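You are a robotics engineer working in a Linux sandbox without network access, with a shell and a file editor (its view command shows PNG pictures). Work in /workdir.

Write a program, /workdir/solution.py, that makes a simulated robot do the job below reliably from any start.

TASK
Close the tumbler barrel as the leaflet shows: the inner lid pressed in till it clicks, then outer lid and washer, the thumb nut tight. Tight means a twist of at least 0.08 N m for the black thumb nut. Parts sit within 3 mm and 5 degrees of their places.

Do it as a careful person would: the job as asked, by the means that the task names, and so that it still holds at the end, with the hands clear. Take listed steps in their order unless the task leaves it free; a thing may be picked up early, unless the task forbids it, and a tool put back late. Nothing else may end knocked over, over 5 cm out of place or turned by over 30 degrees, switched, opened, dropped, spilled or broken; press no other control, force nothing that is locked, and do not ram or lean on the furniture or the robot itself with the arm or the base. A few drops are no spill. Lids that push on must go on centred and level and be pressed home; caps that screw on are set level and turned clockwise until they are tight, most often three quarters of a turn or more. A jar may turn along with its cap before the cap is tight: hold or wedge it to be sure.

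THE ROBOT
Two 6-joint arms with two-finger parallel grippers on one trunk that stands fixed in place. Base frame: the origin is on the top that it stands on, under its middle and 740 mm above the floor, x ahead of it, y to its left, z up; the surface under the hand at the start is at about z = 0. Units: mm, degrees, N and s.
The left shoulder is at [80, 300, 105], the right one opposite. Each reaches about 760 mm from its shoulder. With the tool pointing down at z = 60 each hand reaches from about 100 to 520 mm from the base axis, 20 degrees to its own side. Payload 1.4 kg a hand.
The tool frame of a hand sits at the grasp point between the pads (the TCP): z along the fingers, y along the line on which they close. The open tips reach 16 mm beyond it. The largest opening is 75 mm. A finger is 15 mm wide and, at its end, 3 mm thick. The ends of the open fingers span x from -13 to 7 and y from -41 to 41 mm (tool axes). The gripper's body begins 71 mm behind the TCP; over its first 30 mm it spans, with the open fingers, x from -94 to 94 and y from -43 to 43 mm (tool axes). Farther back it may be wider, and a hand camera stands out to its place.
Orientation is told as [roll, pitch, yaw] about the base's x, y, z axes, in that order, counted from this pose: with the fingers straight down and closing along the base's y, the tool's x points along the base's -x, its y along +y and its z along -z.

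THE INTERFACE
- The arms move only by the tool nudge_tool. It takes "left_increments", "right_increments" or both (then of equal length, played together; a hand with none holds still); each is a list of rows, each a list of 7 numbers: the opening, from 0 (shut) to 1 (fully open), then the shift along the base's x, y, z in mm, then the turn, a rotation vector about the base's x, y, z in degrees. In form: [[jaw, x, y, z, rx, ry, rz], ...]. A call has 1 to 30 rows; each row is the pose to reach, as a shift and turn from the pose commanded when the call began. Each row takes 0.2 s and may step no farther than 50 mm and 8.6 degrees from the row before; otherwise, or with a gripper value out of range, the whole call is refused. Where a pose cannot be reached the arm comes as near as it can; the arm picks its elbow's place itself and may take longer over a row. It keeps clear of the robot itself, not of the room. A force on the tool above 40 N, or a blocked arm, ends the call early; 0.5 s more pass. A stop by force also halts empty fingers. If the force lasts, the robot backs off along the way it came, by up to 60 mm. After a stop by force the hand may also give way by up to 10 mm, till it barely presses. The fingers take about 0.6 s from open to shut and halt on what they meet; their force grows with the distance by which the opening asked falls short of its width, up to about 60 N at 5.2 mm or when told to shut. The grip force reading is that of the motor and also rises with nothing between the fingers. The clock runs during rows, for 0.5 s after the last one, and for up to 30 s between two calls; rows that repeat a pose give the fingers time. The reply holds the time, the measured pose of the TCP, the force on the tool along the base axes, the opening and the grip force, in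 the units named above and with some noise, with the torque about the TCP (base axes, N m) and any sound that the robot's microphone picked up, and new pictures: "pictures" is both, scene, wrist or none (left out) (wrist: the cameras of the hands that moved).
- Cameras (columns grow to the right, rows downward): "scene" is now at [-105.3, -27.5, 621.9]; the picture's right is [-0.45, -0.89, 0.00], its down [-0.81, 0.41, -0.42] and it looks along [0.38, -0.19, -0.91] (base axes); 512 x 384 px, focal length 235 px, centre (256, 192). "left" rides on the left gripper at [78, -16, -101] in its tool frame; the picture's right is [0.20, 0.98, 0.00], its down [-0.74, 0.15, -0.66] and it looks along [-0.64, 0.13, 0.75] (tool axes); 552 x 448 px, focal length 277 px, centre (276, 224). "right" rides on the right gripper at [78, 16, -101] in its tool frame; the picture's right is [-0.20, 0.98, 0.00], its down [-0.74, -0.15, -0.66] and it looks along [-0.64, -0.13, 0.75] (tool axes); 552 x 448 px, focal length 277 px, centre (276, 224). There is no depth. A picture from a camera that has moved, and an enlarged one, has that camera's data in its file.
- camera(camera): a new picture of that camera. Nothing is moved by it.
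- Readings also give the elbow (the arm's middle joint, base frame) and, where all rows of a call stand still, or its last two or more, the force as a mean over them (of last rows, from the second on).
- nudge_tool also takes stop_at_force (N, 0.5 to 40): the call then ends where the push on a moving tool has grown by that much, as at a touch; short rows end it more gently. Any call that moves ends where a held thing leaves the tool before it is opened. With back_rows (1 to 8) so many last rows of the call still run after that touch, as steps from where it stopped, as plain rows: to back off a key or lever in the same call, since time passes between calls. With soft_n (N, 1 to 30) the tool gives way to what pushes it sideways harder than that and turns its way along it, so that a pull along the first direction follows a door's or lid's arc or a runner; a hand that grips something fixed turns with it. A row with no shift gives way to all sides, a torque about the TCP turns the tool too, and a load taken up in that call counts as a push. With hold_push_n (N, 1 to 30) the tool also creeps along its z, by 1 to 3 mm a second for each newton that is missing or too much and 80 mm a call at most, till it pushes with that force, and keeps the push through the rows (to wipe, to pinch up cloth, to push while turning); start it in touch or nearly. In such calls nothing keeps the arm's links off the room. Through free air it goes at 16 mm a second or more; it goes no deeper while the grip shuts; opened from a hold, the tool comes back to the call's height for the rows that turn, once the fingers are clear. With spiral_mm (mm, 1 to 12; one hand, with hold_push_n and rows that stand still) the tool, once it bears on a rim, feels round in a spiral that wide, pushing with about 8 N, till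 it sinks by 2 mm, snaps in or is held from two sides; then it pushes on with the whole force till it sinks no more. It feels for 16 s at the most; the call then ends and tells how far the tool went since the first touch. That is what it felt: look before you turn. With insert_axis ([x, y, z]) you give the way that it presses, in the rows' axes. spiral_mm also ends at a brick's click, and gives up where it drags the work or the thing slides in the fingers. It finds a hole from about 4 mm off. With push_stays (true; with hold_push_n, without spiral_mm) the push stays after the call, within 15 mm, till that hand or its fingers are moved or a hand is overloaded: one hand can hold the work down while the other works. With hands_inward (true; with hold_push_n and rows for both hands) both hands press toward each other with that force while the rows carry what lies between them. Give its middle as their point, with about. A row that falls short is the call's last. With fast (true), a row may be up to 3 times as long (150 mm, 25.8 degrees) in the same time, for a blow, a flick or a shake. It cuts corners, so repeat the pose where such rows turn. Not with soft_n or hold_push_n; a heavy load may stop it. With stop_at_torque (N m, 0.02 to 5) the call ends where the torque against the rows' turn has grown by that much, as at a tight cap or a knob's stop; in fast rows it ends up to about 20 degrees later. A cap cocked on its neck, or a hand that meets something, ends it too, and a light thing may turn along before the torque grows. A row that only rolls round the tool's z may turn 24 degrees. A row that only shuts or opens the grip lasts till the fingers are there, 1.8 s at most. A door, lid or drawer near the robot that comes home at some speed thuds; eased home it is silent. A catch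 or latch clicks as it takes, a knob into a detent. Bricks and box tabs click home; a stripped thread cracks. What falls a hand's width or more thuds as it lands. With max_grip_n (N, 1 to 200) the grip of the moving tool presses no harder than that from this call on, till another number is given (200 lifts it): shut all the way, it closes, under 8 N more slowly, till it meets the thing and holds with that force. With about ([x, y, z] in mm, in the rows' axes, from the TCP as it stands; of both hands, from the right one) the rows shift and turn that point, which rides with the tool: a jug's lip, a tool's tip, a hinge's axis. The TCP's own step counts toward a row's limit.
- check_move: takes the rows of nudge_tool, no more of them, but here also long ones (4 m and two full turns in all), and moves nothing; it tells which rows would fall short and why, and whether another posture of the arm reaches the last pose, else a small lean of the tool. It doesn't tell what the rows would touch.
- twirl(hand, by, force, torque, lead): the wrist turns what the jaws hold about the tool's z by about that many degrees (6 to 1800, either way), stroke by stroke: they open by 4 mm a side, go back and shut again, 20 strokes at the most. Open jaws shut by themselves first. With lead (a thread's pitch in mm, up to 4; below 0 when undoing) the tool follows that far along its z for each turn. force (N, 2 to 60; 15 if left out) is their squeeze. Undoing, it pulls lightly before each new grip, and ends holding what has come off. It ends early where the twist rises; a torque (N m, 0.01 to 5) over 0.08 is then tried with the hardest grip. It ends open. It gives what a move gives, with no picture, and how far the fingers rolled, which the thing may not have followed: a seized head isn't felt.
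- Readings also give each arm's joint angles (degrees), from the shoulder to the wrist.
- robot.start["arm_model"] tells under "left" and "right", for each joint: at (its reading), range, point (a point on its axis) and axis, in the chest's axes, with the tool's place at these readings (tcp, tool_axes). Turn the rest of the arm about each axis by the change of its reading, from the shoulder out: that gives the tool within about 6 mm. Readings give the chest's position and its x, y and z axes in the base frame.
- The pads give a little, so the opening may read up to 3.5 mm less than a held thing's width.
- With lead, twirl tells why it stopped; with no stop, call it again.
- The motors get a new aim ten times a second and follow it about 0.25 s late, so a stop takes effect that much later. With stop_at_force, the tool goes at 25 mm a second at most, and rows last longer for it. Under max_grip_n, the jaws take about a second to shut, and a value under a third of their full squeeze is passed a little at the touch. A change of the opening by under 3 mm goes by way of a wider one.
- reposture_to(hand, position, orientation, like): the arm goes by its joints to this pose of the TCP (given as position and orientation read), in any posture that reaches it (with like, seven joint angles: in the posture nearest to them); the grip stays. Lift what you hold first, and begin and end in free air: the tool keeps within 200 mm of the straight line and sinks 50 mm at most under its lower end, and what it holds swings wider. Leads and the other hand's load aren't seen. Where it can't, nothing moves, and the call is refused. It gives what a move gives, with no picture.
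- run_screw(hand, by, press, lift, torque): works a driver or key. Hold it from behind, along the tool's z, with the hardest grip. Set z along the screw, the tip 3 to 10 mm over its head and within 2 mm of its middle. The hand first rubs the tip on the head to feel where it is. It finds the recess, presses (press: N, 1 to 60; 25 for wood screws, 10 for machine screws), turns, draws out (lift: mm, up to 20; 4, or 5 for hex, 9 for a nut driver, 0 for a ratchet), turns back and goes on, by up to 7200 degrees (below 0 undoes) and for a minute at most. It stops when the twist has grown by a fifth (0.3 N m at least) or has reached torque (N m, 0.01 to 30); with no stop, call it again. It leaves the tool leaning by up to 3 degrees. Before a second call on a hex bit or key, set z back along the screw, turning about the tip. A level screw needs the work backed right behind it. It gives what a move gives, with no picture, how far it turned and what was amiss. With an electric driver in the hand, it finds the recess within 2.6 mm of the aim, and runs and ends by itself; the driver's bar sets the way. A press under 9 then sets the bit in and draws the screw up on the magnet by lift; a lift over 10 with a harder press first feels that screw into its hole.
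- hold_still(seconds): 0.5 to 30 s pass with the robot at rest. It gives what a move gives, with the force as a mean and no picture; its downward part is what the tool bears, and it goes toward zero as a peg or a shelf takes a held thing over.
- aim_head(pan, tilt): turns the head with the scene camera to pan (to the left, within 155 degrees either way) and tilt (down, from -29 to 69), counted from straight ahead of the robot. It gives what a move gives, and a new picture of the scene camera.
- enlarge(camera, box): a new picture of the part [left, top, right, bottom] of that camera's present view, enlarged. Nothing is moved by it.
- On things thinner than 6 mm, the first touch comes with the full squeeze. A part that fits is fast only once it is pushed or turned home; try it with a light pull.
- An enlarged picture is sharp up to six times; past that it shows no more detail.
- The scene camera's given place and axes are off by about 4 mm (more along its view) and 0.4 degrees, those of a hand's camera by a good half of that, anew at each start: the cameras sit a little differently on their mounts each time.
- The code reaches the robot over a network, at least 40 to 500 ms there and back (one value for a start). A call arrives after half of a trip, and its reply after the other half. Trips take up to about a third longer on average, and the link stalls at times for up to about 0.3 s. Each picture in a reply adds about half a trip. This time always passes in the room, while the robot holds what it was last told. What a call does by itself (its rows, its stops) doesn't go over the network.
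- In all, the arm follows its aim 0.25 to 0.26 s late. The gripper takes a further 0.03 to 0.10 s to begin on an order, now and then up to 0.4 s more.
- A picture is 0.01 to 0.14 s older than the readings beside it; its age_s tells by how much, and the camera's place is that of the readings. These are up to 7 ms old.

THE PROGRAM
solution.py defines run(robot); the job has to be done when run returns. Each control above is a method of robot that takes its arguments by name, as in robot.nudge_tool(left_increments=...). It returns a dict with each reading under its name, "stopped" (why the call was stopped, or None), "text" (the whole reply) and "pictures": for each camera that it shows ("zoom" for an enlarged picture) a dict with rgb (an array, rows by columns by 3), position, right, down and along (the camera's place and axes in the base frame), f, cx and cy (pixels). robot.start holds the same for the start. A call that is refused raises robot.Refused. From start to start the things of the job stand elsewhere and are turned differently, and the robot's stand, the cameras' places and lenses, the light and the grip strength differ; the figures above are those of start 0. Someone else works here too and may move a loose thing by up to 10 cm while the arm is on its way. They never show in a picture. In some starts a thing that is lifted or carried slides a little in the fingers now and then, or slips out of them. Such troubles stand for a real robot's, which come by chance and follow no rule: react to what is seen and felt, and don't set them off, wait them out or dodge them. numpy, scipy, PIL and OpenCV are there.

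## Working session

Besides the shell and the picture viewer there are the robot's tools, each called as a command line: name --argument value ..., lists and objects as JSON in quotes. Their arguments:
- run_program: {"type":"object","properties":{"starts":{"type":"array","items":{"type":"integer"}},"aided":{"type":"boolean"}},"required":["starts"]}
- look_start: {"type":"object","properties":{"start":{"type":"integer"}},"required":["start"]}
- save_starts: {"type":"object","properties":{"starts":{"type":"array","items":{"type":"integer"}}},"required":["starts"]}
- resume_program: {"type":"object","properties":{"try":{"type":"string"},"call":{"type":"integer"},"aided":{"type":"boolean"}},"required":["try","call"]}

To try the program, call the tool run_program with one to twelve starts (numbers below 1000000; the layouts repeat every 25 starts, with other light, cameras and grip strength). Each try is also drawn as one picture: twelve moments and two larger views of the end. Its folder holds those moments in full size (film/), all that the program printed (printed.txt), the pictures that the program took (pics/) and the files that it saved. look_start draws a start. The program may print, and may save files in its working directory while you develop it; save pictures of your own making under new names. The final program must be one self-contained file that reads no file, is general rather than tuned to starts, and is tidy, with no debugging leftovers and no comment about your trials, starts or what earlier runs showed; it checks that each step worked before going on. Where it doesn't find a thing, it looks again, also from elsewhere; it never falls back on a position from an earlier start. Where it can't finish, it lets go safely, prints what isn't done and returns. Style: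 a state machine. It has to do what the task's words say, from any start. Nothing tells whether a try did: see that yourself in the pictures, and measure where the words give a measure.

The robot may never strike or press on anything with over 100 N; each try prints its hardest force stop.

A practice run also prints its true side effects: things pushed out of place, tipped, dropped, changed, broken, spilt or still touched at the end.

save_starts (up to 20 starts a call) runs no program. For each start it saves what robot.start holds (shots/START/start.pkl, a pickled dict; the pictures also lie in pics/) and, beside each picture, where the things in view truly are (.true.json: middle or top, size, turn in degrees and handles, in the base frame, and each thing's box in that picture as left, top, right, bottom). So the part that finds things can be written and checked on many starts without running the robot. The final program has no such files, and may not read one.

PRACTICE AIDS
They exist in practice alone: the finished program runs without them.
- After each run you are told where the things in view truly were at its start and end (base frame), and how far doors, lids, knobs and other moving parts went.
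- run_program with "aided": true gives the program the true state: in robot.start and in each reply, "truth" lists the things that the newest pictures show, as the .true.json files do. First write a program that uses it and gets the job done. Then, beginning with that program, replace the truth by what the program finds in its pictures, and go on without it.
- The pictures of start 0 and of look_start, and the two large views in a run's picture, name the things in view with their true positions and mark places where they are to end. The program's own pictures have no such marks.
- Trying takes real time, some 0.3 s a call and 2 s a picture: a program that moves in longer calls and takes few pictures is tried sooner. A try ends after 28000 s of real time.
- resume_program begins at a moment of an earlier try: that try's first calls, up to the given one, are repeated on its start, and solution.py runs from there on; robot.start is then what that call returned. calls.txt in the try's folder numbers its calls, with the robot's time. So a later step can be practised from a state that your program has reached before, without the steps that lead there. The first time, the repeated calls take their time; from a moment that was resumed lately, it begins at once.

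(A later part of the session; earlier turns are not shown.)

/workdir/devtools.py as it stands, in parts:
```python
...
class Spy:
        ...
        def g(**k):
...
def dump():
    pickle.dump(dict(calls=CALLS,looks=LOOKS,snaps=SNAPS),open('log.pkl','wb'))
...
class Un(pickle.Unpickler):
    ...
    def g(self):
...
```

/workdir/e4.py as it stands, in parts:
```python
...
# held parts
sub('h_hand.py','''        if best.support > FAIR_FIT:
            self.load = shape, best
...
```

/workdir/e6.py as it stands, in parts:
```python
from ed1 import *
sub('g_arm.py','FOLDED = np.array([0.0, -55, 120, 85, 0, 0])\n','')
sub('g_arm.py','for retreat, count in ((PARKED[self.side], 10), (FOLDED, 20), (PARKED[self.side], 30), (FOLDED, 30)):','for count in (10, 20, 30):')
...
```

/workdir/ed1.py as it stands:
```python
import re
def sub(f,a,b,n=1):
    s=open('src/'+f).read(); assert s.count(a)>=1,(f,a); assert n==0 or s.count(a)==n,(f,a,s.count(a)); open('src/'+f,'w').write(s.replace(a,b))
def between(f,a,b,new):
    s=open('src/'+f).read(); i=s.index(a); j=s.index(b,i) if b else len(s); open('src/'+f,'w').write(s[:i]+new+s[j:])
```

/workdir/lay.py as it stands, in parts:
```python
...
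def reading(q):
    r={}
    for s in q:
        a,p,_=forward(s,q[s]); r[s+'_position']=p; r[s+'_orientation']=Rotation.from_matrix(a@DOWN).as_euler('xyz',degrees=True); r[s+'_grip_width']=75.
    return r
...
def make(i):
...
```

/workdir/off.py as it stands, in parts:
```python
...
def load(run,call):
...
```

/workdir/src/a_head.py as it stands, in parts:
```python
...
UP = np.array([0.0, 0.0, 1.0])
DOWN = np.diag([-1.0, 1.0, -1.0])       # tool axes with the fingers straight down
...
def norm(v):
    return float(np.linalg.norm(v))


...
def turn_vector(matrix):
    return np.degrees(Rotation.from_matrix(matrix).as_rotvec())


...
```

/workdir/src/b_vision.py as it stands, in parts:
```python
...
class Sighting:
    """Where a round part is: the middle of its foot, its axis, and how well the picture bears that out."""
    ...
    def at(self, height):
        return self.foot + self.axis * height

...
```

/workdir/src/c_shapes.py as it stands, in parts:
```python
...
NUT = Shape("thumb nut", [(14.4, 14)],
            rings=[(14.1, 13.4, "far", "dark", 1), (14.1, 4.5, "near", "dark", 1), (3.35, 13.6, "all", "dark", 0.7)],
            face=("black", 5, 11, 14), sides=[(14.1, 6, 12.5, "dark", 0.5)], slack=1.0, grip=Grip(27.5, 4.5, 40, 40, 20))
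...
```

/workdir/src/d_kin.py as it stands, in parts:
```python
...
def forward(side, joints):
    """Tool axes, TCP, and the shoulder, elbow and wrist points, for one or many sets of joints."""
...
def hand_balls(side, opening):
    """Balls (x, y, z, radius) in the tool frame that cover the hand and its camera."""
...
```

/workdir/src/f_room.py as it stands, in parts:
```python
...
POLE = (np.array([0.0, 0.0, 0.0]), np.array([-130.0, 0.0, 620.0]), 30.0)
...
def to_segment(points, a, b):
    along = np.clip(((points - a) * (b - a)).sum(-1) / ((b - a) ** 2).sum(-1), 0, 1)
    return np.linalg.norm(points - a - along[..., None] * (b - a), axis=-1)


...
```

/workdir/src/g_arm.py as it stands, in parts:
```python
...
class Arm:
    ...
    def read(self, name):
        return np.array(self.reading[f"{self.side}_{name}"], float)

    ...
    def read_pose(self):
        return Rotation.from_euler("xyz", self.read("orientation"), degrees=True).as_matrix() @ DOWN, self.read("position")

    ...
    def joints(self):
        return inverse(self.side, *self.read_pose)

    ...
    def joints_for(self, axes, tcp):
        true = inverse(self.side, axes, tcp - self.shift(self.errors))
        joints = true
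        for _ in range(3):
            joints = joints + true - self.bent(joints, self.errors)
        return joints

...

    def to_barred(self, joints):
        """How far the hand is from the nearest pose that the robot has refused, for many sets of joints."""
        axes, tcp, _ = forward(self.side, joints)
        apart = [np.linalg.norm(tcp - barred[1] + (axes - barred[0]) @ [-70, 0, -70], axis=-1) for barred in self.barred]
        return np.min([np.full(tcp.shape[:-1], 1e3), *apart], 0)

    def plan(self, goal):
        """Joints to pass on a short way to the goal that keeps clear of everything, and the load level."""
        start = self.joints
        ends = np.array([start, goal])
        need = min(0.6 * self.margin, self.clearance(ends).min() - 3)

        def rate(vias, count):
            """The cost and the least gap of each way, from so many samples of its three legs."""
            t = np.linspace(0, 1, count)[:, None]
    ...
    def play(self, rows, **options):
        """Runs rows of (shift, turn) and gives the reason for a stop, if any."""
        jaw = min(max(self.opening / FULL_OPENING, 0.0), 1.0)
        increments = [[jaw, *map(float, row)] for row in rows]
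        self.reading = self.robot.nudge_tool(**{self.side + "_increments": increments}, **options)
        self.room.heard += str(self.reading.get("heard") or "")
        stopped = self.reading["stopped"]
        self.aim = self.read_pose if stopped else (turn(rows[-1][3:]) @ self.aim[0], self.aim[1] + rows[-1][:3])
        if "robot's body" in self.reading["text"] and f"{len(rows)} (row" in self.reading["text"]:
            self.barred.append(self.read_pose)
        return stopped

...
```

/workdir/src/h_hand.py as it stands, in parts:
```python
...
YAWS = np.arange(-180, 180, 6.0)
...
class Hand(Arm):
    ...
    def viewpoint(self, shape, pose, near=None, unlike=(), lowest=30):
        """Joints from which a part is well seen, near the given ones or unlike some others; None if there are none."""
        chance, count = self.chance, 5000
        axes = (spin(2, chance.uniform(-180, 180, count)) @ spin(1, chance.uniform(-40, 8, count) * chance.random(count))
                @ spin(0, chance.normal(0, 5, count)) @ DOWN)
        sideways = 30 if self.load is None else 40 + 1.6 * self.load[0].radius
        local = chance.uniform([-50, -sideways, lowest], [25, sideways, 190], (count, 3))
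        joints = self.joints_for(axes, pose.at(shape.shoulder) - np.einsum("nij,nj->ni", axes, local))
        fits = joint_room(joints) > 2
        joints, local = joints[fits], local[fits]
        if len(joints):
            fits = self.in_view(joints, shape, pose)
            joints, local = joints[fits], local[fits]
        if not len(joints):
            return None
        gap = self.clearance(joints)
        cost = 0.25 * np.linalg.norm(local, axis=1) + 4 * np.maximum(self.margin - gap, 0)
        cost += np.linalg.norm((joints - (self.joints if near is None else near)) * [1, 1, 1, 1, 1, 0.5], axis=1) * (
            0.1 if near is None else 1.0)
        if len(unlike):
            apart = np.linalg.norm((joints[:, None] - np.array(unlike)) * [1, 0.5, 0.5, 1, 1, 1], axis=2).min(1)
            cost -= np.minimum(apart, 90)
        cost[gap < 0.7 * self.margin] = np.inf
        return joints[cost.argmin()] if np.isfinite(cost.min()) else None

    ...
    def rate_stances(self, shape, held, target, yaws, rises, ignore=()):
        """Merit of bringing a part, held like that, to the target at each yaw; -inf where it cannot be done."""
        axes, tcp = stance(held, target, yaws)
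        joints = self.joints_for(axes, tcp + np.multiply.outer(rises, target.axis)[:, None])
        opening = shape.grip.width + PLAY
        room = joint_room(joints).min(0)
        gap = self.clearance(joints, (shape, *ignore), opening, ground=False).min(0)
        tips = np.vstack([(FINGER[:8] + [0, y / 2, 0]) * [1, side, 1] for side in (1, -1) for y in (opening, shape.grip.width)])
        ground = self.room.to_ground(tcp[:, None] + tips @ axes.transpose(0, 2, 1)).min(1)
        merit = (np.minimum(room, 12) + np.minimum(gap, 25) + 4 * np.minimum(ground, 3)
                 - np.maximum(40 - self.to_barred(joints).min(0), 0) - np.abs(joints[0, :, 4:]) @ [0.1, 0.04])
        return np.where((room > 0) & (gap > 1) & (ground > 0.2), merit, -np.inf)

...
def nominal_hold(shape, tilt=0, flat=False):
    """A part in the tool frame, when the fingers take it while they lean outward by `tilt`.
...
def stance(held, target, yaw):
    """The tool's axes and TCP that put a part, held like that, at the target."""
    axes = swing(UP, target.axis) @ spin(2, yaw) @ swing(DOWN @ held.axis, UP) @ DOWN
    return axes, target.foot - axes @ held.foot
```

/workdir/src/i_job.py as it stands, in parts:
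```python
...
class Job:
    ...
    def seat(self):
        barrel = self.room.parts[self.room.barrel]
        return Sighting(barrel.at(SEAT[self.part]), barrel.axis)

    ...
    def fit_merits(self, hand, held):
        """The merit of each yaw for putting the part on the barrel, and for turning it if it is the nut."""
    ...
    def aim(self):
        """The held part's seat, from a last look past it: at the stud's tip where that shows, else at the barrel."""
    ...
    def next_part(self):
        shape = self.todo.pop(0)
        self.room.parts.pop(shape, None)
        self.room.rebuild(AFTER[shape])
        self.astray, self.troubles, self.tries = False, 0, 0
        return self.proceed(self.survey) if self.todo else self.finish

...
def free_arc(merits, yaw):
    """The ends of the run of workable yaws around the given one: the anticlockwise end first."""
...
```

```bash
cd /workdir && python3 - <<'E'
import pickle,re
for run in ('030_start63','030_start113'):
    L=pickle.load(open(f'runs/{run}/log.pkl','rb'))['calls']
    for i,(n,k,r) in enumerate(L):
        t=r.get('text','')
        ls=[l for l in t.split('\n') if 'body' in l or 'short' in l or 'reach' in l]
        if ls: print(run,i+1,r['right_position'],r['right_orientation'],r['right_joint angles'],' | '.join(ls)[:260])
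E
```

```text
030_start63 33 [-8.2, -132.6, 158.0] [-1.7, -1.5, 140.5] [118.3, -12.6, 0.0, 108.0, 82.6, 91.0, -22.2] right hand out of reach, approached as far as the arm can: row 17 (row 17: the arm would meet the robot's body; short by 3.0 mm and 1.0 degrees)
030_start63 107 [5.0, -145.9, 92.2] [0.4, -0.1, 111.0] [109.6, -13.9, 0.0, 124.2, 69.6, 89.6, -1.4] right hand out of reach, approached as far as the arm can: row 1 (row 1: the arm would meet the robot's body; short by 3.0 mm and 1.0 degrees)
030_start63 109 [5.0, -146.0, 92.2] [0.4, -0.1, 111.0] [109.6, -13.9, 0.0, 124.2, 69.6, 89.6, -1.4] right hand out of reach, approached as far as the arm can: row 1 (row 1: the arm would meet the robot's body; short by 3.0 mm and 1.0 degrees)
030_start63 148 [0.8, -140.0, 135.9] [0.5, -0.9, 111.0] [110.0, -13.3, 0.0, 113.7, 78.8, 89.5, -0.9] right hand out of reach, approached as far as the arm can: row 3 (row 3: the arm would meet the robot's body; short by 11.0 mm and 0.0 degrees)
030_start63 149 [0.7, -139.3, 135.7] [0.4, -1.0, 111.0] [110.0, -13.3, 0.0, 113.7, 78.6, 89.6, -1.0] right hand out of reach, approached as far as the arm can: row 1 (row 1: the arm would meet the robot's body; short by 7.0 mm and 0.0 degrees)
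030_start63 150 [0.7, -139.3, 135.7] [0.4, -1.0, 111.0] [110.0, -13.3, 0.0, 113.7, 78.6, 89.6, -1.0] right hand out of reach, approached as far as the arm can: row 1 (row 1: the arm would meet the robot's body; short by 8.0 mm and 0.0 degrees)
030_start63 184 [2.4, -140.0, 135.2] [0.2, -0.6, 111.1] [109.9, -13.2, 0.0, 113.8, 78.8, 89.8, -1.2] right hand out of reach, approached as far as the arm can: row 3 (row 3: the arm would meet the robot's body; short by 9.0 mm and 0.0 degrees)
030_start63 185 [2.4, -139.5, 134.3] [0.2, -0.7, 111.1] [109.9, -13.2, 0.0, 114.0, 78.5, 89.8, -1.2] right hand out of reach, approached as far as the arm can: row 1 (row 1: the arm would meet the robot's body; short by 6.0 mm and 0.0 degrees)
030_start63 186 [2.4, -139.7, 134.4] [0.2, -0.7, 111.1] [109.9, -13.2, 0.0, 114.0, 78.5, 89.8, -1.2] right hand out of reach, approached as far as the arm can: row 1 (row 1: the arm would meet the robot's body; short by 7.0 mm and 0.0 degrees)
030_start63 223 [-1.1, -139.7, 146.3] [1.5, -0.7, 110.8] [109.7, -12.7, 0.0, 111.0, 81.1, 88.5, -1.2] right hand out of reach, approached as far as the arm can: row 1 (row 1: the arm would meet the robot's body; short by 4.0 mm and 0.0 degrees)
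030_start63 224 [-1.1, -139.6, 146.3] [1.5, -0.7, 110.8] [109.6, -12.7, 0.0, 111.0, 81.1, 88.5, -1.2] right hand out of reach, approached as far as the arm can: row 1 (row 1: the arm would meet the robot's body; short by 9.0 mm and 0.0 degrees)
030_start63 225 [-1.0, -139.6, 146.3] [1.5, -0.7, 110.8] [109.6, -12.7, 0.0, 111.0, 81.1, 88.5, -1.2] right hand out of reach, approached as far as the arm can: row 1 (row 1: the arm would meet the robot's body; short by 9.0 mm and 0.0 degrees)
030_start63 226 [-5.6, -138.3, 175.9] [2.1, -1.3, 111.1] [110.2, -11.7, 0.0, 103.2, 87.2, 87.9, -0.8] right hand out of reach, approached as far as the arm can: row 9 (row 9: joint 4 at its end (1 is at the shoulder); short by 4.0 mm and 0.0 degrees)
030_start63 258 [0.3, -140.3, 140.7] [1.5, -0.5, 110.9] [109.4, -13.0, 0.0, 112.4, 80.1, 88.5, -1.5] right hand out of reach, approached as far as the arm can: row 2 (row 2: the arm would meet the robot's body; short by 6.0 mm and 0.0 degrees)
030_start63 259 [0.4, -140.4, 140.8] [1.5, -0.5, 110.9] [109.3, -13.0, 0.0, 112.4, 80.1, 88.5, -1.5] right hand out of reach, approached as far as the arm can: row 1 (row 1: the arm would meet the robot's body; short by 6.0 mm and 0.0 degrees)
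030_start63 260 [0.4, -140.4, 140.7] [1.5, -0.5, 110.9] [109.3, -13.0, 0.0, 112.4, 80.1, 88.5, -1.5] right hand out of reach, approached as far as the arm can: row 1 (row 1: the arm would meet the robot's body; short by 7.0 mm and 0.0 degrees)
030_start63 298 [3.3, -138.0, 142.2] [0.0, -1.2, 111.2] [109.6, -13.3, 0.0, 112.2, 79.9, 89.9, -1.6] right hand out of reach, approached as far as the arm can: row 2 (row 2: the arm would meet the robot's body; short by 9.0 mm and 0.0 degrees)
030_start63 299 [3.3, -138.1, 142.2] [0.0, -1.2, 111.2] [109.6, -13.3, 0.0, 112.2, 79.9, 89.9, -1.6] right hand out of reach, approached as far as the arm can: row 1 (row 1: the arm would meet the robot's body; short by 7.0 mm and 0.0 degrees)
030_start63 300 [3.3, -138.1, 142.1] [0.0, -1.2, 111.2] [109.6, -13.3, 0.0, 112.2, 79.9, 89.9, -1.6] right hand out of reach, approached as far as the arm can: row 1 (row 1: the arm would meet the robot's body; short by 7.0 mm and 0.0 degrees)
030_start63 301 [4.7, -135.8, 179.6] [-1.1, -2.3, 112.0] [110.1, -12.7, 0.0, 103.0, 87.4, 91.0, -1.9] right hand out of reach, approached as far as the arm can: row 11 (row 11: joint 4 at its end (1 is at the shoulder); short by 4.0 mm and 0.0 degrees)
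030_start63 328 [2.6, -132.4, 162.0] [2.3, 0.1, 107.7] [106.9, -10.4, 0.0, 105.7, 84.9, 87.7, -0.8] right hand out of reach, approached as far as the arm can: row 21 (row 21: the arm would meet the robot's body; short by 11.0 mm and 5.0 degrees)
030_start63 367 [3.0, -138.0, 139.1] [0.8, -1.1, 110.5] [109.0, -13.2, 0.0, 112.8, 79.3, 89.2, -1.5] right hand out of reach, approached as far as the arm can: row 2 (row 2: the arm would meet the robot's body; short by 13.0 mm and 0.0 degrees)
030_start63 368 [2.9, -137.9, 139.1] [0.8, -1.1, 110.5] [109.0, -13.2, 0.0, 112.8, 79.3, 89.2, -1.5] right hand out of reach, approached as far as the arm can: row 1 (row 1: the arm would meet the robot's body; short by 11.0 mm and 0.0 degrees)
030_start63 369 [2.9, -137.9, 139.1] [0.8, -1.1, 110.5] [109.0, -13.2, 0.0, 112.8, 79.3, 89.2, -1.5] right hand out of reach, approached as far as the arm can: row 1 (row 1: the arm would meet the robot's body; short by 11.0 mm and 0.0 degrees)
030_start63 406 [1.2, -138.9, 144.4] [0.1, -0.9, 111.1] [110.1, -13.0, 0.0, 111.5, 80.6, 89.9, -1.0] right hand out of reach, approached as far as the arm can: row 2 (row 2: the arm would meet the robot's body; short by 8.0 mm and 0.0 degrees)
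030_start63 407 [1.2, -138.9, 144.4] [0.1, -0.9, 111.1] [110.1, -13.0, 0.0, 111.5, 80.6, 89.9, -1.0] right hand out of reach, approached as far as the arm can: row 1 (row 1: the arm would meet the robot's body; short by 8.0 mm and 0.0 degrees)
030_start63 408 [1.9, -138.1, 143.4] [0.1, -0.9, 111.0] [109.9, -12.9, 0.0, 111.7, 80.3, 89.9, -1.1] right hand out of reach, approached as far as the arm can: row 1 (row 1: the arm would meet the robot's body; short by 6.0 mm and 0.0 degrees)
030_start63 409 [-0.0, -138.2, 175.2] [-0.6, -1.2, 111.9] [111.1, -12.1, 0.0, 103.7, 87.2, 90.6, -0.8] right hand out of reach, approached as far as the arm can: row 10 (row 10: joint 4 at its end (1 is at the shoulder); short by 5.0 mm and 0.0 degrees)
030_start63 446 [1.5, -138.7, 142.6] [0.1, -0.6, 111.2] [110.1, -12.7, 0.0, 111.8, 80.3, 89.9, -1.1] right hand out of reach, approached as far as the arm can: row 2 (row 2: the arm would meet the robot's body; short by 8.0 mm and 0.0 degrees)
030_start63 447 [1.5, -138.7, 142.6] [0.1, -0.6, 111.2] [110.1, -12.7, 0.0, 111.8, 80.3, 89.9, -1.1] right hand out of reach, approached as far as the arm can: row 1 (row 1: the arm would meet the robot's body; short by 7.0 mm and 0.0 degrees)
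030_start63 448 [1.5, -138.7, 142.6] [0.1, -0.6, 111.2] [110.1, -12.7, 0.0, 111.8, 80.3, 89.9, -1.1] right hand out of reach, approached as far as the arm can: row 1 (row 1: the arm would meet the robot's body; short by 7.0 mm and 0.0 degrees)
030_start63 449 [0.3, -138.7, 173.8] [-0.5, -0.7, 112.2] [111.1, -11.8, 0.0, 103.9, 87.3, 90.5, -1.0] right hand out of reach, approached as far as the arm can: row 10 (row 10: joint 4 at its end (1 is at the shoulder); short by 6.0 mm and 0.0 degrees)
030_start63 479 [1.8, -120.9, 174.7] [0.4, -2.2, 112.0] [108.4, -9.6, 0.0, 101.6, 85.8, 89.5, -3.7] right hand out of reach, approached as far as the arm can: row 17 (row 17: the arm would meet the robot's body; short by 25.0 mm and 5.0 degrees)
030_start63 480 [49.5, -96.1, 191.9] [-8.6, -2.7, 106.8] [100.9, -7.1, 0.0, 95.9, 87.6, 98.3, -6.0] right hand out of reach, approached as far as the arm can: row 16 (row 16: joint 4 at its end (1 is at the shoulder); short by 5.0 mm and 1.0 degrees)
030_start113 53 [5.3, -146.9, 95.6] [0.9, -0.1, 111.4] [109.3, -14.2, 0.0, 123.6, 70.5, 89.1, -2.1] right hand out of reach, approached as far as the arm can: row 2 (row 2: the arm would meet the robot's body; short by 4.0 mm and 2.0 degrees)
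030_start113 56 [5.5, -146.7, 94.5] [1.0, -0.1, 111.3] [109.1, -14.1, 0.0, 123.9, 70.2, 89.0, -2.2] right hand out of reach, approached as far as the arm can: row 1 (row 1: the arm would meet the robot's body; short by 4.0 mm and 0.0 degrees)
030_start113 58 [5.5, -146.7, 94.5] [1.0, -0.1, 111.3] [109.1, -14.1, 0.0, 123.9, 70.2, 89.0, -2.2] right hand out of reach, approached as far as the arm can: row 1 (row 1: the arm would meet the robot's body; short by 3.0 mm and 1.0 degrees)
030_start113 115 [4.6, -145.6, 98.8] [0.8, -0.3, 111.3] [109.5, -14.1, 0.0, 122.8, 71.0, 89.2, -1.8] right hand out of reach, approached as far as the arm can: row 2 (row 2: the arm would meet the robot's body; short by 5.0 mm and 2.0 degrees)
030_start113 228 [1.5, -143.8, 121.1] [0.9, 0.0, 111.2] [109.9, -13.5, 0.0, 117.4, 76.1, 89.1, -1.3] right hand out of reach, approached as far as the arm can: row 1 (row 1: the arm would meet the robot's body; short by 7.0 mm and 0.0 degrees)
030_start113 229 [1.4, -143.8, 121.1] [0.9, 0.0, 111.2] [109.9, -13.5, 0.0, 117.4, 76.1, 89.1, -1.3] right hand out of reach, approached as far as the arm can: row 1 (row 1: the arm would meet the robot's body; short by 11.0 mm and 0.0 degrees)
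030_start113 230 [1.4, -143.8, 121.1] [0.9, 0.0, 111.2] [109.9, -13.5, 0.0, 117.4, 76.1, 89.1, -1.3] right hand out of reach, approached as far as the arm can: row 1 (row 1: the arm would meet the robot's body; short by 11.0 mm and 0.0 degrees)
030_start113 307 [5.7, -146.0, 92.9] [0.6, -0.4, 111.3] [109.3, -14.2, 0.0, 124.2, 69.6, 89.4, -1.9] right hand out of reach, approached as far as the arm can: row 2 (row 2: the arm would meet the robot's body; short by 4.0 mm and 1.0 degrees)
030_start113 311 [5.6, -146.0, 92.7] [0.6, -0.5, 111.3] [109.3, -14.3, 0.0, 124.3, 69.5, 89.4, -1.9] right hand out of reach, approached as far as the arm can: row 1 (row 1: the arm would meet the robot's body; short by 3.0 mm and 1.0 degrees)
030_start113 361 [4.4, -145.1, 101.4] [0.7, -0.9, 111.3] [109.5, -14.6, 0.0, 122.5, 71.2, 89.2, -1.8] right hand out of reach, approached as far as the arm can: row 2 (row 2: the arm would meet the robot's body; short by 6.0 mm and 2.0 degrees)
030_start113 403 [3.0, -144.7, 103.2] [0.7, -1.3, 111.3] [109.8, -14.9, 0.0, 122.2, 71.4, 89.3, -1.4] right hand out of reach, approached as far as the arm can: row 2 (row 2: the arm would meet the robot's body; short by 5.0 mm and 2.0 degrees)
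030_start113 453 [-14.4, -132.8, 171.6] [5.6, -1.8, 109.1] [109.0, -10.7, 0.0, 103.5, 85.4, 84.4, -0.1] right hand out of reach, approached as far as the arm can: row 20 (row 20: the arm would meet the robot's body; short by 6.0 mm and 1.0 degrees)
030_start113 560 [7.7, -136.4, 146.8] [-0.4, -0.9, 107.7] [108.0, -12.8, 0.0, 110.9, 81.1, 90.4, 0.3] right hand out of reach, approached as far as the arm can: row 2 (row 2: the arm would meet the robot's body; short by 6.0 mm and 3.0 degrees)
```

```bash
cd /workdir && cat > t31.py <<'E'
import pickle,glob,re,numpy as np
exec(''.join(open(f).read() for f in sorted(glob.glob('src/[a-h]_*.py'))))
np.set_printoptions(precision=1,suppress=True,linewidth=200)
B=[];F=[]
for f in sorted(glob.glob('runs/*/log.pkl')):
    try: L=pickle.load(open(f,'rb'))['calls']
    except Exception: continue
    for i,(n,k,r) in enumerate(L):
        if n!='nudge_tool' or 'text' not in r: continue
        side='left' if 'left_increments' in k else 'right'
        rows=k[side+'_increments']
        R=Rotation.from_euler('xyz',r[side+'_orientation'],degrees=True).as_matrix()@DOWN; p=np.array(r[side+'_position'])
        ls=[l for l in r['text'].split('\n') if "body" in l]
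        if ls: B.append((f[5:-8],i+1,side,R,p,len(rows),ls[0],r[side+'_joint angles']))
        else: F.append((f[5:-8],i+1,side,R,p))
pickle.dump((B,F),open('body.pkl','wb'))
print(len(B),len(F))
seen=[]
for run,i,side,R,p,n,l,j in B:
    if any(norm(p-q)<8 and norm(turn_vector(R@Q.T))<5 for q,Q in seen): continue
    seen.append((p,R))
    hb=hand_balls(side,30); c=p+hb[:,:3]@R.T; g=to_segment(c,*POLE[:2])-POLE[2]-hb[:,3]
    print(run,i,side[0],p,Rotation.from_matrix(R@DOWN).as_euler('xyz',degrees=True),n,f'gap {g.min():.0f} ball {g.argmin()}',l.split('can:')[1][:22],l.split(';')[-1][9:])
E
python3 t31.py
```

```text
113 17659
015_start44 78 r [ 118.7 -101.    34.1] [ -1.2 -34.5  67. ] 4 gap 87 ball 4  row 3 (row 3: the arm  3.0 mm and 0.0 degrees)
015_start45 188 r [108.6  83.1  58. ] [   0.8    5.1 -166.1] 18 gap 24 ball 7  row 16 (row 16: the a  11.0 mm and 4.0 degrees)
018_start63 37 r [ -18.9 -147.7  139.9] [  1.2  -0.7 107.8] 7 gap 23 ball 19  row 4 (row 4: the arm  15.0 mm and 5.0 degrees)
018_start63 82 r [   4.9 -147.1   92.8] [  0.7   0.  111.1] 2 gap 25 ball 19  row 1 (row 1: the arm  3.0 mm and 0.0 degrees)
018_start63 151 r [  -0.9 -144.7  143.6] [  2.3   0.2 112.7] 3 gap 23 ball 19  row 2 (row 2: the arm  7.0 mm and 1.0 degrees)
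018_start63 193 r [   4.9 -130.4  155.3] [  1.4  -0.6 107.1] 6 gap 17 ball 19  row 3 (row 3: the arm  6.0 mm and 2.0 degrees)
018_start70 186 l [57.1 72.  36.6] [ -2.5  -2.9 -64.8] 2 gap 20 ball 12  row 1 (row 1: the arm  9.0 mm and 1.0 degrees)
018_start70 195 l [57.9 69.4 31.6] [ -3.1  -3.6 -58.1] 3 gap 20 ball 11  row 2 (row 2: the arm  5.0 mm and 0.0 degrees)
018_start70 275 l [55.5 68.9 40.4] [ -2.7  -3.3 -58.2] 3 gap 19 ball 11  row 1 (row 1: the arm  7.0 mm and 0.0 degrees)
021_start54 74 r [ 166.8 -116.3   93.4] [-71.4   2.4 118.1] 5 gap 62 ball 19  row 4 (row 4: the arm  7.0 mm and 1.0 degrees)
021_start54 171 r [ 166.2 -115.5   91.6] [-71.2  -1.9 115.5] 4 gap 60 ball 19  row 3 (row 3: the arm  5.0 mm and 0.0 degrees)
024_start63 30 r [ -13.6 -131.8  166.4] [ 2.6 -1.7 96.2] 21 gap 14 ball 7  row 18 (row 18: the a  5.0 mm and 3.0 degrees)
024_start63 84 r [   3.  -145.8  103.1] [  0.5  -0.8 111.2] 3 gap 25 ball 19  row 2 (row 2: the arm  3.0 mm and 1.0 degrees)
024_start63 277 r [58.1 56.9 31.9] [ 1.1  1.3 -2.8] 2 gap 24 ball 22  row 1 (row 1: the arm  7.0 mm and 0.0 degrees)
024_start72 363 r [-92.7  92.5  61.4] [ -13.9   43.2 -178.5] 28 gap 26 ball 22  row 27 (row 27: the a  16.0 mm and 6.0 degrees)
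029_start63 160 r [   3.5 -146.4  137.5] [  1.4   2.6 141.4] 4 gap 25 ball 15  row 3 (row 3: the arm  4.0 mm and 1.0 degrees)
030_start113 228 r [   1.5 -143.8  121.1] [  0.9   0.  111.2] 3 gap 22 ball 19  row 1 (row 1: the arm  7.0 mm and 0.0 degrees)
030_start113 453 r [ -14.4 -132.8  171.6] [  5.6  -1.8 109.1] 23 gap 14 ball 19  row 20 (row 20: the a  6.0 mm and 1.0 degrees)
030_start113 560 r [   7.7 -136.4  146.8] [ -0.4  -0.9 107.7] 3 gap 22 ball 19  row 2 (row 2: the arm  6.0 mm and 3.0 degrees)
030_start63 33 r [  -8.2 -132.6  158. ] [ -1.7  -1.5 140.5] 21 gap 16 ball 13  row 17 (row 17: the a  3.0 mm and 1.0 degrees)
030_start63 148 r [   0.8 -140.   135.9] [  0.5  -0.9 111. ] 4 gap 21 ball 19  row 3 (row 3: the arm  11.0 mm and 0.0 degrees)
030_start63 479 r [   1.8 -120.9  174.7] [  0.4  -2.2 112. ] 20 gap 11 ball 19  row 17 (row 17: the a  25.0 mm and 5.0 degrees)
```

```bash
cd /workdir && cat > t32.py <<'E'
import pickle,numpy as np
exec(''.join(open(f).read() for f in sorted(__import__('glob').glob('src/[a-h]_*.py'))))
np.set_printoptions(precision=0,suppress=True,linewidth=200)
B,F=pickle.load(open('body.pkl','rb'))
def g(side,R,p):
    hb=hand_balls(side,30); c=p+hb[:,:3]@R.T; d=to_segment(c,*POLE[:2])-POLE[2]-hb[:,3]; k=d.argmin(); return d[k],k,c[k]
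seen=[]
for run,i,side,R,p in F:
    d,k,c=g(side,R,p)
    if d<24 and not any(norm(p-q)<12 and norm(turn_vector(R@Q.T))<9 for q,Q in seen):
        seen.append((p,R)); print(run,i,side[0],p,Rotation.from_matrix(R@DOWN).as_euler('xyz',degrees=True),f'gap {d:.0f} ball {k}',c)
E
python3 t32.py | head -70; cat lay.py
```

```text
013_start3 120 r [ 64. -18. 138.] [  7. -21. 160.] gap 19 ball 5 [ 18. -26. 227.]
013_start3 183 r [ 69.  -0. 138.] [  3. -20. 162.] gap 18 ball 5 [ 21. -14. 226.]
013_start3 246 r [ 44. -36. 183.] [ 9. -6. 88.] gap 24 ball 4 [ 24.   3. 254.]
014_start13 179 r [ 34. -97. 155.] [ 1.  0. 81.] gap 15 ball 5 [ 15. -23. 221.]
014_start13 214 r [60. 61. 34.] [ 1. -1. 87.] gap 20 ball 22 [ 41. -22. 137.]
014_start13 217 r [60. 60. 22.] [ 1. -1. 87.] gap 19 ball 22 [ 41. -23. 124.]
014_start13 246 r [ 53. -97. 120.] [  -1.   -1. -177.] gap 23 ball 13 [-17. -69. 187.]
014_start13 404 r [ 56. -99. 112.] [  1.  -0. 138.] gap 12 ball 19 [ -2. -44. 222.]
014_start13 415 r [ 56. -99. 141.] [ -0.  -1. 137.] gap 19 ball 19 [ -1. -46. 253.]
014_start3 150 r [ 70.  54. 128.] [ -7. -18. 162.] gap 13 ball 5 [ 13.  31. 209.]
014_start3 484 l [ 53.  12. 136.] [  -4.   -5. -113.] gap 4 ball 12 [ 12. -13. 204.]
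014_start3 742 r [101. -25. 125.] [ -6.  -2. 161.] gap 24 ball 7 [ 29. -36. 210.]
015_start41 240 r [ 59.  57. 138.] [ -20.  -19. -170.] gap 12 ball 5 [ 20.  -4. 209.]
015_start41 245 r [  9. 143. 218.] [ -19.   -3. -150.] gap 21 ball 7 [-21.  66. 294.]
015_start45 150 l [ 49.  19. 129.] [ -10.   -4. -103.] gap 11 ball 12 [ 20. -16. 199.]
015_start45 231 r [78. 88. 61.] [   4.   -7. -156.] gap 21 ball 5 [ 33.  38. 136.]
015_start45 330 r [ 49.  52. 140.] [  3. -15. 155.] gap 10 ball 5 [ -9.  47. 224.]
015_start45 370 l [ 44.  42. 136.] [ -7.  -8. -86.] gap 13 ball 12 [ 23.   5. 207.]
015_start47 165 r [ 77.  50. 126.] [ -2. -10. 160.] gap 14 ball 5 [ 11.  38. 202.]
015_start54 139 r [131.  60.  78.] [ 34. -26. -22.] gap 17 ball 22 [  7.  60. 127.]
015_start54 221 l [ 52.  27. 128.] [ -7.   3. -98.] gap 11 ball 12 [ 22. -18. 191.]
015_start54 248 r [ 67.  53. 126.] [  -8.  -18. -172.] gap 18 ball 5 [ 26.   6. 205.]
015_start60 187 r [ 88. -54. 124.] [ -4.  -3. 172.] gap 18 ball 13 [ 26. -17. 196.]
015_start60 208 r [ 96. -58. 125.] [  4.   1. -10.] gap 23 ball 22 [ 18. -36. 231.]
018_start63 65 r [  40. -110.  136.] [  0.  -0. 128.] gap 13 ball 19 [ -8. -47. 247.]
018_start63 76 r [   5. -146.  106.] [  1.   0. 111.] gap 24 ball 19 [-23. -70. 216.]
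018_start63 89 r [   3. -146.   93.] [  1.   0. 111.] gap 23 ball 19 [-24. -71. 203.]
018_start63 108 r [ 56. -80. 167.] [ -7.  -1. 142.] gap 11 ball 19 [-14. -42. 277.]
018_start63 117 r [   2. -143.  125.] [  1.  -1. 111.] gap 23 ball 19 [-24. -69. 236.]
018_start63 178 r [128.  26.  96.] [ 1. -7. 14.] gap 22 ball 22 [ 33.  17. 190.]
018_start63 179 r [62. 55. 63.] [1. 1. 4.] gap 15 ball 22 [-20.  64. 168.]
018_start63 181 r [58. 56. 34.] [1. 1. 4.] gap 14 ball 22 [-23.  65. 140.]
018_start63 184 r [59. 57. 21.] [1. 1. 3.] gap 16 ball 22 [-22.  66. 127.]
018_start63 187 r [58. 56. 51.] [1. 1. 3.] gap 16 ball 22 [-23.  66. 157.]
018_start63 190 r [   7. -123.  162.] [  1.  -1. 105.] gap 12 ball 7 [-32. -65. 249.]
018_start70 184 l [57. 72. 37.] [ -3.  -3. -65.] gap 20 ball 12 [ 48.  22. 102.]
018_start70 189 l [59. 74. 58.] [ -2.  -1. -66.] gap 24 ball 12 [ 49.  22. 122.]
018_start70 278 l [52. 65. 71.] [ -3.  -3. -58.] gap 18 ball 11 [ 30.  43. 125.]
018_start70 377 l [61. 69. 25.] [ -3.  -3. -58.] gap 21 ball 11 [39. 48. 79.]
018_start72 390 r [ 50.  40. 133.] [ -12.  -22. -171.] gap 8 ball 5 [ 14. -11. 213.]
018_start72 458 r [ 71.  38. 123.] [ -2. -23. 160.] gap 17 ball 5 [ 22.  20. 209.]
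018_start72 731 r [ 66.  65. 132.] [ -8. -24. 174.] gap 22 ball 5 [ 23.  28. 216.]
018_start76 176 l [ 53. 110.  65.] [  8. -11.   7.] gap 18 ball 22 [-42.  68. 148.]
024_start63 31 r [  14. -120.  170.] [ 2.  2. 81.] gap 12 ball 5 [ -5. -44. 235.]
024_start63 158 r [  36. -119.  139.] [  1.  -2. 109.] gap 19 ball 7 [ -9. -65. 227.]
024_start63 244 r [  -8. -138.  143.] [  1.  -2. 141.] gap 20 ball 13 [-40. -70. 210.]
024_start70 161 l [57. 74. 64.] [-5.  0. -4.] gap 22 ball 22 [-25.  73. 169.]
024_start70 163 l [58. 70. 42.] [-4. -1. -5.] gap 17 ball 22 [-25.  68. 146.]
024_start70 165 l [60. 70. 30.] [-4. -1. -4.] gap 18 ball 22 [-24.  69. 134.]
029_start63 165 r [   5. -145.  157.] [-2.  3. 82.] gap 23 ball 5 [-17. -68. 219.]
030_start113 231 r [   0. -143.  157.] [  1.  -0. 111.] gap 24 ball 19 [-27. -68. 268.]
030_start113 454 r [ 42. -98. 173.] [ 4. -2. 95.] gap 18 ball 5 [  9. -33. 244.]
030_start113 606 r [  22. -133.  147.] [-3. -1. 96.] gap 21 ball 7 [-14. -69. 231.]
030_start120 234 l [55. 67. 69.] [  6.   6. -16.] gap 12 ball 22 [-21.  61. 178.]
030_start63 226 r [  -6. -138.  176.] [  2.  -1. 111.] gap 21 ball 19 [-30. -65. 288.]
030_start63 480 r [ 50. -96. 192.] [ -9.  -3. 107.] gap 11 ball 5 [-10. -44. 256.]
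# offline layouts
from off import *
import json,time
NAMES={'tumbler barrel':BARREL,'inner lid':INNER,'outer lid':OUTER,'black thumb nut':NUT,'brass washer':WASHER}
def things(i):
    T={}
    for k in (i,i+25):
        for cam in ('left','right','scene'):
            f=f'/workdir/shots/{k}/pics/000_{cam}.true.json'
            if os.path.exists(f): T.update({o['name']:o for o in json.load(open(f))['things']})
    for d in glob.glob('/workdir/runs/*/log.pkl'):
        if int(d.split('start')[1].split('/')[0])%25==i and len([n for n in NAMES if n in T])<5:
            for c in pickle.load(open(d,'rb'))['calls'][:12]:
                for t in c[2].get('truth') or []: T.setdefault(t['name'],t)
    return T
try: TT=pickle.load(open('/workdir/lay.pkl','rb'))
except Exception: TT=[things(i) for i in range(25)]; pickle.dump(TT,open('/workdir/lay.pkl','wb'))
def reading(q):
    r={}
    for s in q:
        a,p,_=forward(s,q[s]); r[s+'_position']=p; r[s+'_orientation']=Rotation.from_matrix(a@DOWN).as_euler('xyz',degrees=True); r[s+'_grip_width']=75.
    return r
START=pickle.load(open('/workdir/shots/0/start.pkl','rb'))
def make(i):
    T=TT[i]; r=FakeRobot(); r.start=START; job=Job(r); room=job.room
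    b,l=T['lid board'],T['tumbler barrel leaflet']
    room.board=np.array([*b['centre'][:2],b['yaw']%180.]); room.leaflet=np.array([*l['centre'][:2],l['yaw']*1.])
    for n,sh in NAMES.items():
        if n in T: c=np.array(T[n]['centre'],float); c[2]=RIB_TOP if sh is WASHER else room.ground(c)
        elif sh is WASHER: c=min(room.hints(WASHER),key=lambda p:norm(p-laid_out(np.array([[-50.,-55,17]]),np.array([[*b['centre'][:2],b['yaw']]]))[0,0]))
        else: continue
        room.put(sh,Sighting(c))
    for h in job.hands: h.reading=reading(PARKED); h.margin=18.; h.lookouts=[0,0,0]; h.park=lambda:None
    return job
if __name__=='__main__':
    for i in range(25):
        job=make(i); out=f'{i}'; t=time.time()
        while job.todo:
            if job.part in job.room.parts:
                try: job.choose(); out+=f" | {job.part.name[:3]} {job.hand.side[0]} {job.tilt or ''} {'' if job.aside is None else job.aside.foot}"
                except Trouble as e: out+=f' | {e}'
            job.next_part()
        print(out,round(time.time()-t,1))
```

```bash
cd /workdir && python3 lay.py > /tmp/lay_before.txt; cat > e8.py <<'E'
from ed1 import *
between('g_arm.py','    def to_barred(self','    def plan(self','''    def unwelcome(self, joints):
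        """How much too near the hand is to the pole, or to a pose that the robot has refused, for many sets of joints."""
        axes, tcp, _ = forward(self.side, joints)
        balls = hand_balls(self.side, 30)
        points = tcp[..., None, :] + np.einsum("...ij,kj->...ki", axes, balls[:, :3])
        gap = (to_segment(points, *POLE[:2]) - POLE[2] - balls[:, 3]).min(-1)
        apart = [np.linalg.norm(tcp - barred[1] + (axes - barred[0]) @ [-70, 0, -70], axis=-1) for barred in self.barred]
        return 2 * np.clip(32 - gap, 0, 12) + 40 - np.min([np.full(gap.shape, 40.0), *apart], 0)

''')
sub('g_arm.py','''        if "robot's body" in self.reading["text"] and f"{len(rows)} (row" in self.reading["text"]:''','''        if "robot's body" in self.reading["text"] and (len(rows) < 9 or norm(self.aim[1] - self.read_pose[1]) > 8):''')
sub('h_hand.py','np.maximum(40 - self.to_barred(joints).min(0), 0)','self.unwelcome(joints).max(0)')
sub('h_hand.py','4 * np.maximum(self.margin - gap, 0)\n','4 * np.maximum(self.margin - gap, 0) + 3 * self.unwelcome(joints)\n')
E
python3 e8.py; ./mk.sh devtools.py; python3 lay.py > /tmp/lay_after.txt; diff <(sed 's/ [0-9.]*$//' /tmp/lay_before.txt) <(sed 's/ [0-9.]*$//' /tmp/lay_after.txt); cat off.py | head -30
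cat > t33.py <<'E'
from lay import *
np.set_printoptions(precision=0,suppress=True,linewidth=250)
job=make(13); h=job.hands[1]
while job.todo:
    sh=job.part; m=job.fit_merits(h,nominal_hold(sh)); ok=np.isfinite(m)
    axes,tcp=stance(nominal_hold(sh),job.seat(),YAWS); q=h.joints_for(axes,tcp)
    print(sh.name); print(q[ok,5]); print(m[ok]); print(h.unwelcome(q)[ok])
    job.next_part()
E
python3 t33.py
```

```text
# offline loading of job snapshots
import pickle,glob,sys,os,io,zlib,base64
import numpy as np
src=''.join(open(f).read() for f in sorted(glob.glob('/workdir/src/[a-z]_*.py')))
exec(compile(src,'lib','exec'),globals())
np.set_printoptions(precision=2,suppress=True,linewidth=200)
class FakeRobot:
    Refused=Exception
def load(run,call):
    L=pickle.load(open(f'/workdir/runs/{run}/log.pkl','rb'))
    S=[s for s in L['snaps'] if s[0]==call][0]
    reading=[c[2] for c in L['calls'][:call] if 'left_position' in c[2]][-1]
    class Un(pickle.Unpickler):
        def persistent_load(s,k): return FakeRobot if k=='robot' else reading if k=='reading' else np.zeros(k[1],k[2]) if isinstance(k,tuple) else globals()[k]
        def find_class(s,m,n): return globals()[n] if n in globals() and m not in ('numpy','builtins') and not m.startswith('numpy') else super().find_class(m,n)
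    job=Un(io.BytesIO(zlib.decompress(base64.b64decode(S[2])))).load()
    for h in job.hands: h.reading=reading; h.__dict__.setdefault('vias',np.array([PARKED[h.side]]*2))
    return job,L
def truth(L,call,name):
    o=None
    for c in L['calls'][:call]:
        for t in c[2].get('truth') or []:
            if t['name']==name: o=t
    return o
inner lid
[  58.   63.   68.   74.   79.   85.   91.   97.  103.  110. -112. -105.  -99.  -93.  -87.  -81.  -75.  -70.  -64.  -59.  -54.  -49.  -44.  -39.  -34.  -29.  -24.  -19.  -15.  -10.   -5.   -1.    4.    9.   13.   18.   23.   28.   33.   37.   42.
   47.   52.]
[43. 42. 42. 41. 40. 40. 39. 38. 37. 36. 36. 37. 38. 39. 39. 40. 41. 41. 42. 43. 43. 44. 44. 44. 45. 44. 41. 41. 41. 45. 43. 42. 43. 43. 41. 42. 44. 45. 45. 45. 44. 44. 43.]
[0. 0. 0. 0. 0. 0. 0. 0. 0. 0. 0. 0. 0. 0. 0. 0. 0. 0. 0. 0. 0. 0. 0. 0. 0. 1. 4. 5. 5. 2. 3. 5. 4. 4. 5. 4. 2. 0. 0. 0. 0. 0. 0.]
outer lid
[ 58.  63.  68.  74.  79.  85.  91. -87. -81. -75. -70. -64. -59. -54. -49. -44. -39. -34. -29. -24. -19. -15. -10.  -5.  -1.   4.   9.  13.  18.  23.  28.  33.  37.  42.  47.  52.]
[37. 37. 36. 36. 35. 34. 33. 34. 35. 35. 36. 37. 37. 38. 38. 39. 39. 39. 40. 37. 36. 36. 40. 39. 37. 38. 38. 36. 37. 39. 40. 39. 39. 39. 38. 38.]
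[0. 0. 0. 0. 0. 0. 0. 0. 0. 0. 0. 0. 0. 0. 0. 0. 0. 0. 0. 3. 4. 4. 1. 2. 4. 3. 3. 5. 4. 1. 0. 0. 0. 0. 0. 0.]
washer
[  58.   63.   68.   74.   79.   85.   91.   97.  103.  110. -105.  -99.  -93.  -87.  -81.  -75.  -70.  -64.  -59.  -54.  -49.  -44.  -39.  -34.  -29.  -24.  -19.  -15.  -10.   -5.   -1.    4.    9.   13.   18.   23.   28.   33.   37.   42.   47.
   52.]
[39. 38. 38. 37. 36. 36. 35. 34. 33. 33. 33. 34. 35. 35. 36. 37. 37. 38. 39. 39. 40. 40. 40. 41. 41. 39. 39. 39. 42. 42. 40. 40. 41. 39. 39. 41. 41. 41. 41. 40. 40. 39.]
[0. 0. 0. 0. 0. 0. 0. 0. 0. 0. 0. 0. 0. 0. 0. 0. 0. 0. 0. 0. 0. 0. 0. 0. 0. 2. 3. 3. 1. 1. 3. 2. 1. 3. 3. 1. 0. 0. 0. 0. 0. 0.]
thumb nut
[ 58.  63.  68.  74.  79.  85. -87. -81. -75. -70. -64. -59. -54. -49. -44. -39. -34. -29. -24. -19. -15. -10.  -5.  -1.   4.   9.  13.  18.  23.  28.  33.  37.  42.  47.  52.]
[38. 37. 37. 36. 35. 35. 34. 35. 36. 36. 37. 38. 38. 39. 39. 39. 40. 40. 40. 39. 39. 41. 42. 40. 40. 41. 39. 39. 41. 40. 40. 40. 39. 39. 38.]
[0. 0. 0. 0. 0. 0. 0. 0. 0. 0. 0. 0. 0. 0. 0. 0. 0. 0. 1. 2. 2. 0. 0. 2. 1. 0. 2. 2. 0. 0. 0. 0. 0. 0. 0.]
```

```bash
cd /workdir && python3 - <<'E'
from ed1 import *
sub('g_arm.py','2 * np.clip(32 - gap, 0, 12)','1.5 * np.clip(36 - gap, 0, 16)')
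E
cat > t33.py <<'E'
from off import *
np.set_printoptions(precision=0,suppress=True,linewidth=250)
for run,call in (('030_start63',141),('030_start63',59)):
    job,L=load(run,call); h=job.hand; h.barred=[]
    sh=job.part; m=job.fit_merits(h,h.load[1]); ok=np.isfinite(m)
    axes,tcp=stance(h.load[1],job.seat(),YAWS); q=h.joints_for(axes,tcp+UP*30)
    print(sh.name); print(q[ok,5]); print(m[ok]); print(h.unwelcome(q)[ok]); print('best roll',q[m.argmax(),5])
    m=h.rate_stances(NUT,nominal_hold(NUT),Sighting(job.room.parts[job.room.barrel].at(100)),YAWS,[0,3],(job.room.barrel,)); print(m[np.isfinite(m)], free_arc(m,YAWS[m.argmax()]))
E
python3 t33.py;  python3 lay.py > /tmp/lay_after.txt; diff <(sed 's/ [0-9.]*$//' /tmp/lay_before.txt) <(sed 's/ [0-9.]*$//' /tmp/lay_after.txt); sed -n '/== insert WASHER/,/== choose NUT/p' runs/030_start113/log.txt | cut -c1-170
```

```text
outer lid
[  60.   66.   71.   77.   82.   88.   94.  100.  106.  113. -104.  -98.  -92.  -85.  -80.  -74.  -68.  -63.  -58.  -52.  -47.  -42.  -37.  -32.  -27.  -22.  -18.  -13.   -8.   -3.    2.    6.   11.   16.   21.   25.   30.   35.   40.   45.   50.
   55.]
[38. 38. 37. 37. 36. 35. 35. 34. 33. 33. 33. 34. 34. 35. 36. 36. 37. 38. 38. 39. 39. 33. 26. 20. 17. 17. 17. 18. 20. 18. 18. 18. 18. 18. 17. 18. 23. 30. 38. 40. 39. 39.]
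[ 0.  0.  0.  0.  0.  0.  0.  0.  0.  0.  0.  0.  0.  0.  0.  0.  0.  0.  0.  0.  0.  1.  9. 16. 20. 23. 23. 23. 20. 22. 23. 22. 24. 24. 24. 23. 18. 11.  2.  0.  0.  0.]
best roll 44.97570117530658
[44. 43. 43. 42. 42. 41. 40. 39. 39. 36. 38. 38. 39. 40. 41. 41. 42. 43. 43. 44. 44. 45. 43. 35. 29. 25. 23. 23. 24. 27. 25. 24. 25. 23. 23. 23. 24. 28. 35. 44. 45. 45. 44.] (np.float64(198.0), np.float64(18.0))
inner lid
[  58.   64.   69.   74.   80.   86.   92.   98.  104.  111. -110. -104.  -97.  -91.  -85.  -80.  -74.  -68.  -63.  -58.  -53.  -48.  -43.  -38.  -33.  -28.  -23.  -18.  -14.   -9.   -4.    0.    5.   10.   14.   19.   24.   29.   33.   38.   43.
   48.   53.]
[44. 43. 42. 42. 41. 40. 40. 39. 38. 37. 36. 37. 38. 39. 40. 41. 41. 42. 42. 43. 44. 44. 45. 42. 36. 33. 32. 31. 33. 36. 33. 32. 34. 30. 30. 32. 35. 40. 46. 45. 45. 45. 44.]
[ 0.  0.  0.  0.  0.  0.  0.  0.  0.  0.  0.  0.  0.  0.  0.  0.  0.  0.  0.  0.  0.  0.  0.  0.  5. 10. 12. 12. 12. 10. 11. 12. 11. 12. 13. 13. 11.  6.  0.  0.  0.  0.  0.]
best roll 33.49966752559723
[43. 43. 42. 42. 41. 40. 39. 39. 38. 37. 37. 38. 38. 39. 40. 41. 41. 42. 43. 43. 44. 44. 45. 45. 41. 37. 35. 35. 36. 38. 37. 36. 37. 35. 34. 34. 36. 40. 46. 45. 45. 44. 44.] (np.float64(198.0), np.float64(18.0))
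14c14
< 13 | inn r   | out r   | was r   | thu r  
---
> 13 | inn r   | out r   | was r   | thu r -12 
[561] == insert WASHER right t=645
[562]  look 84 WITH_OUTER foot [  9.83   8.3  145.69] off [-0.12  0.76 -0.3 ] tilt 0.3 sup 0.74 seen 0.90 at [  11.91 -148.25    0.57]
[563]  look 85 STUD_TIP foot [ 9.03  5.84 34.14] off [ 0.17 -0.56  0.01] tilt 0.0 sup 0.65 seen 1.00 at [  12.22 -148.08  112.14]
[577] lowered, left 0.2 tcp [  12.24 -149.12  116.31] roll 2 F [0.2 1.5 0.9] M [-0.03  0.    0.  ] w 18.3
[580] sunk, left 3.8 tcp [  12.53 -149.49  108.91] roll 2 F [-0.4  2.5  6.2] M [-0.02  0.06  0.03] w 18.3
[581]  look 86 WASHER foot [-5.9  -0.98 18.  ] off [-4.76 -0.83  5.6 ] tilt 2.2 sup 0.64 seen 0.80 at [  11.66 -143.64   90.89]
[581] == let_go WASHER right t=663
[585] == inspect WASHER right t=668
[586]  look 87 WITH_OUTER foot [  0.19  -0.12 141.11] off [ 1.42  0.02 -0.51] tilt 0.4 sup 0.82 seen 0.95 at [  13.09 -149.53    0.8 ]
[587]  look 88 WASHER foot [-2.69 -0.59 53.56] off [-1.97 -0.99  5.16] tilt 4.2 sup 0.71 seen 1.00 at [  12.68 -146.62   88.34]
[587] SITS washer False [-0.3   2.64 -5.5 ] tilt 4.3 sup 0.71
[587] TROUBLE the washer does not sit where it belongs
[587] == recover WASHER right t=668
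[588] == search_barrel WASHER right t=671
[591]  look 89 WITH_OUTER foot [ -9.48 -31.34 144.28] off [-0.78  0.8   0.77] tilt 0.4 sup 0.89 seen 0.97 at [  13.06 -147.8    -0.04]
[592]  look 90 WITH_OUTER foot [ -9.48 -31.32 144.3 ] off [-0.79  0.82  0.78] tilt 0.4 sup 0.89 seen 0.97 at [  13.07 -147.78   -0.05]
[593]  look 91 WASHER foot [-18.48 -15.    53.96] off [-0.12 -0.86  0.57] tilt 0.3 sup 0.77 seen 1.00 at [  13.5  -148.12   92.18]
[593] SITS washer True [ 0.15 -0.86 -0.77] tilt 0.4 sup 0.77
[593] == choose NUT right t=675
```

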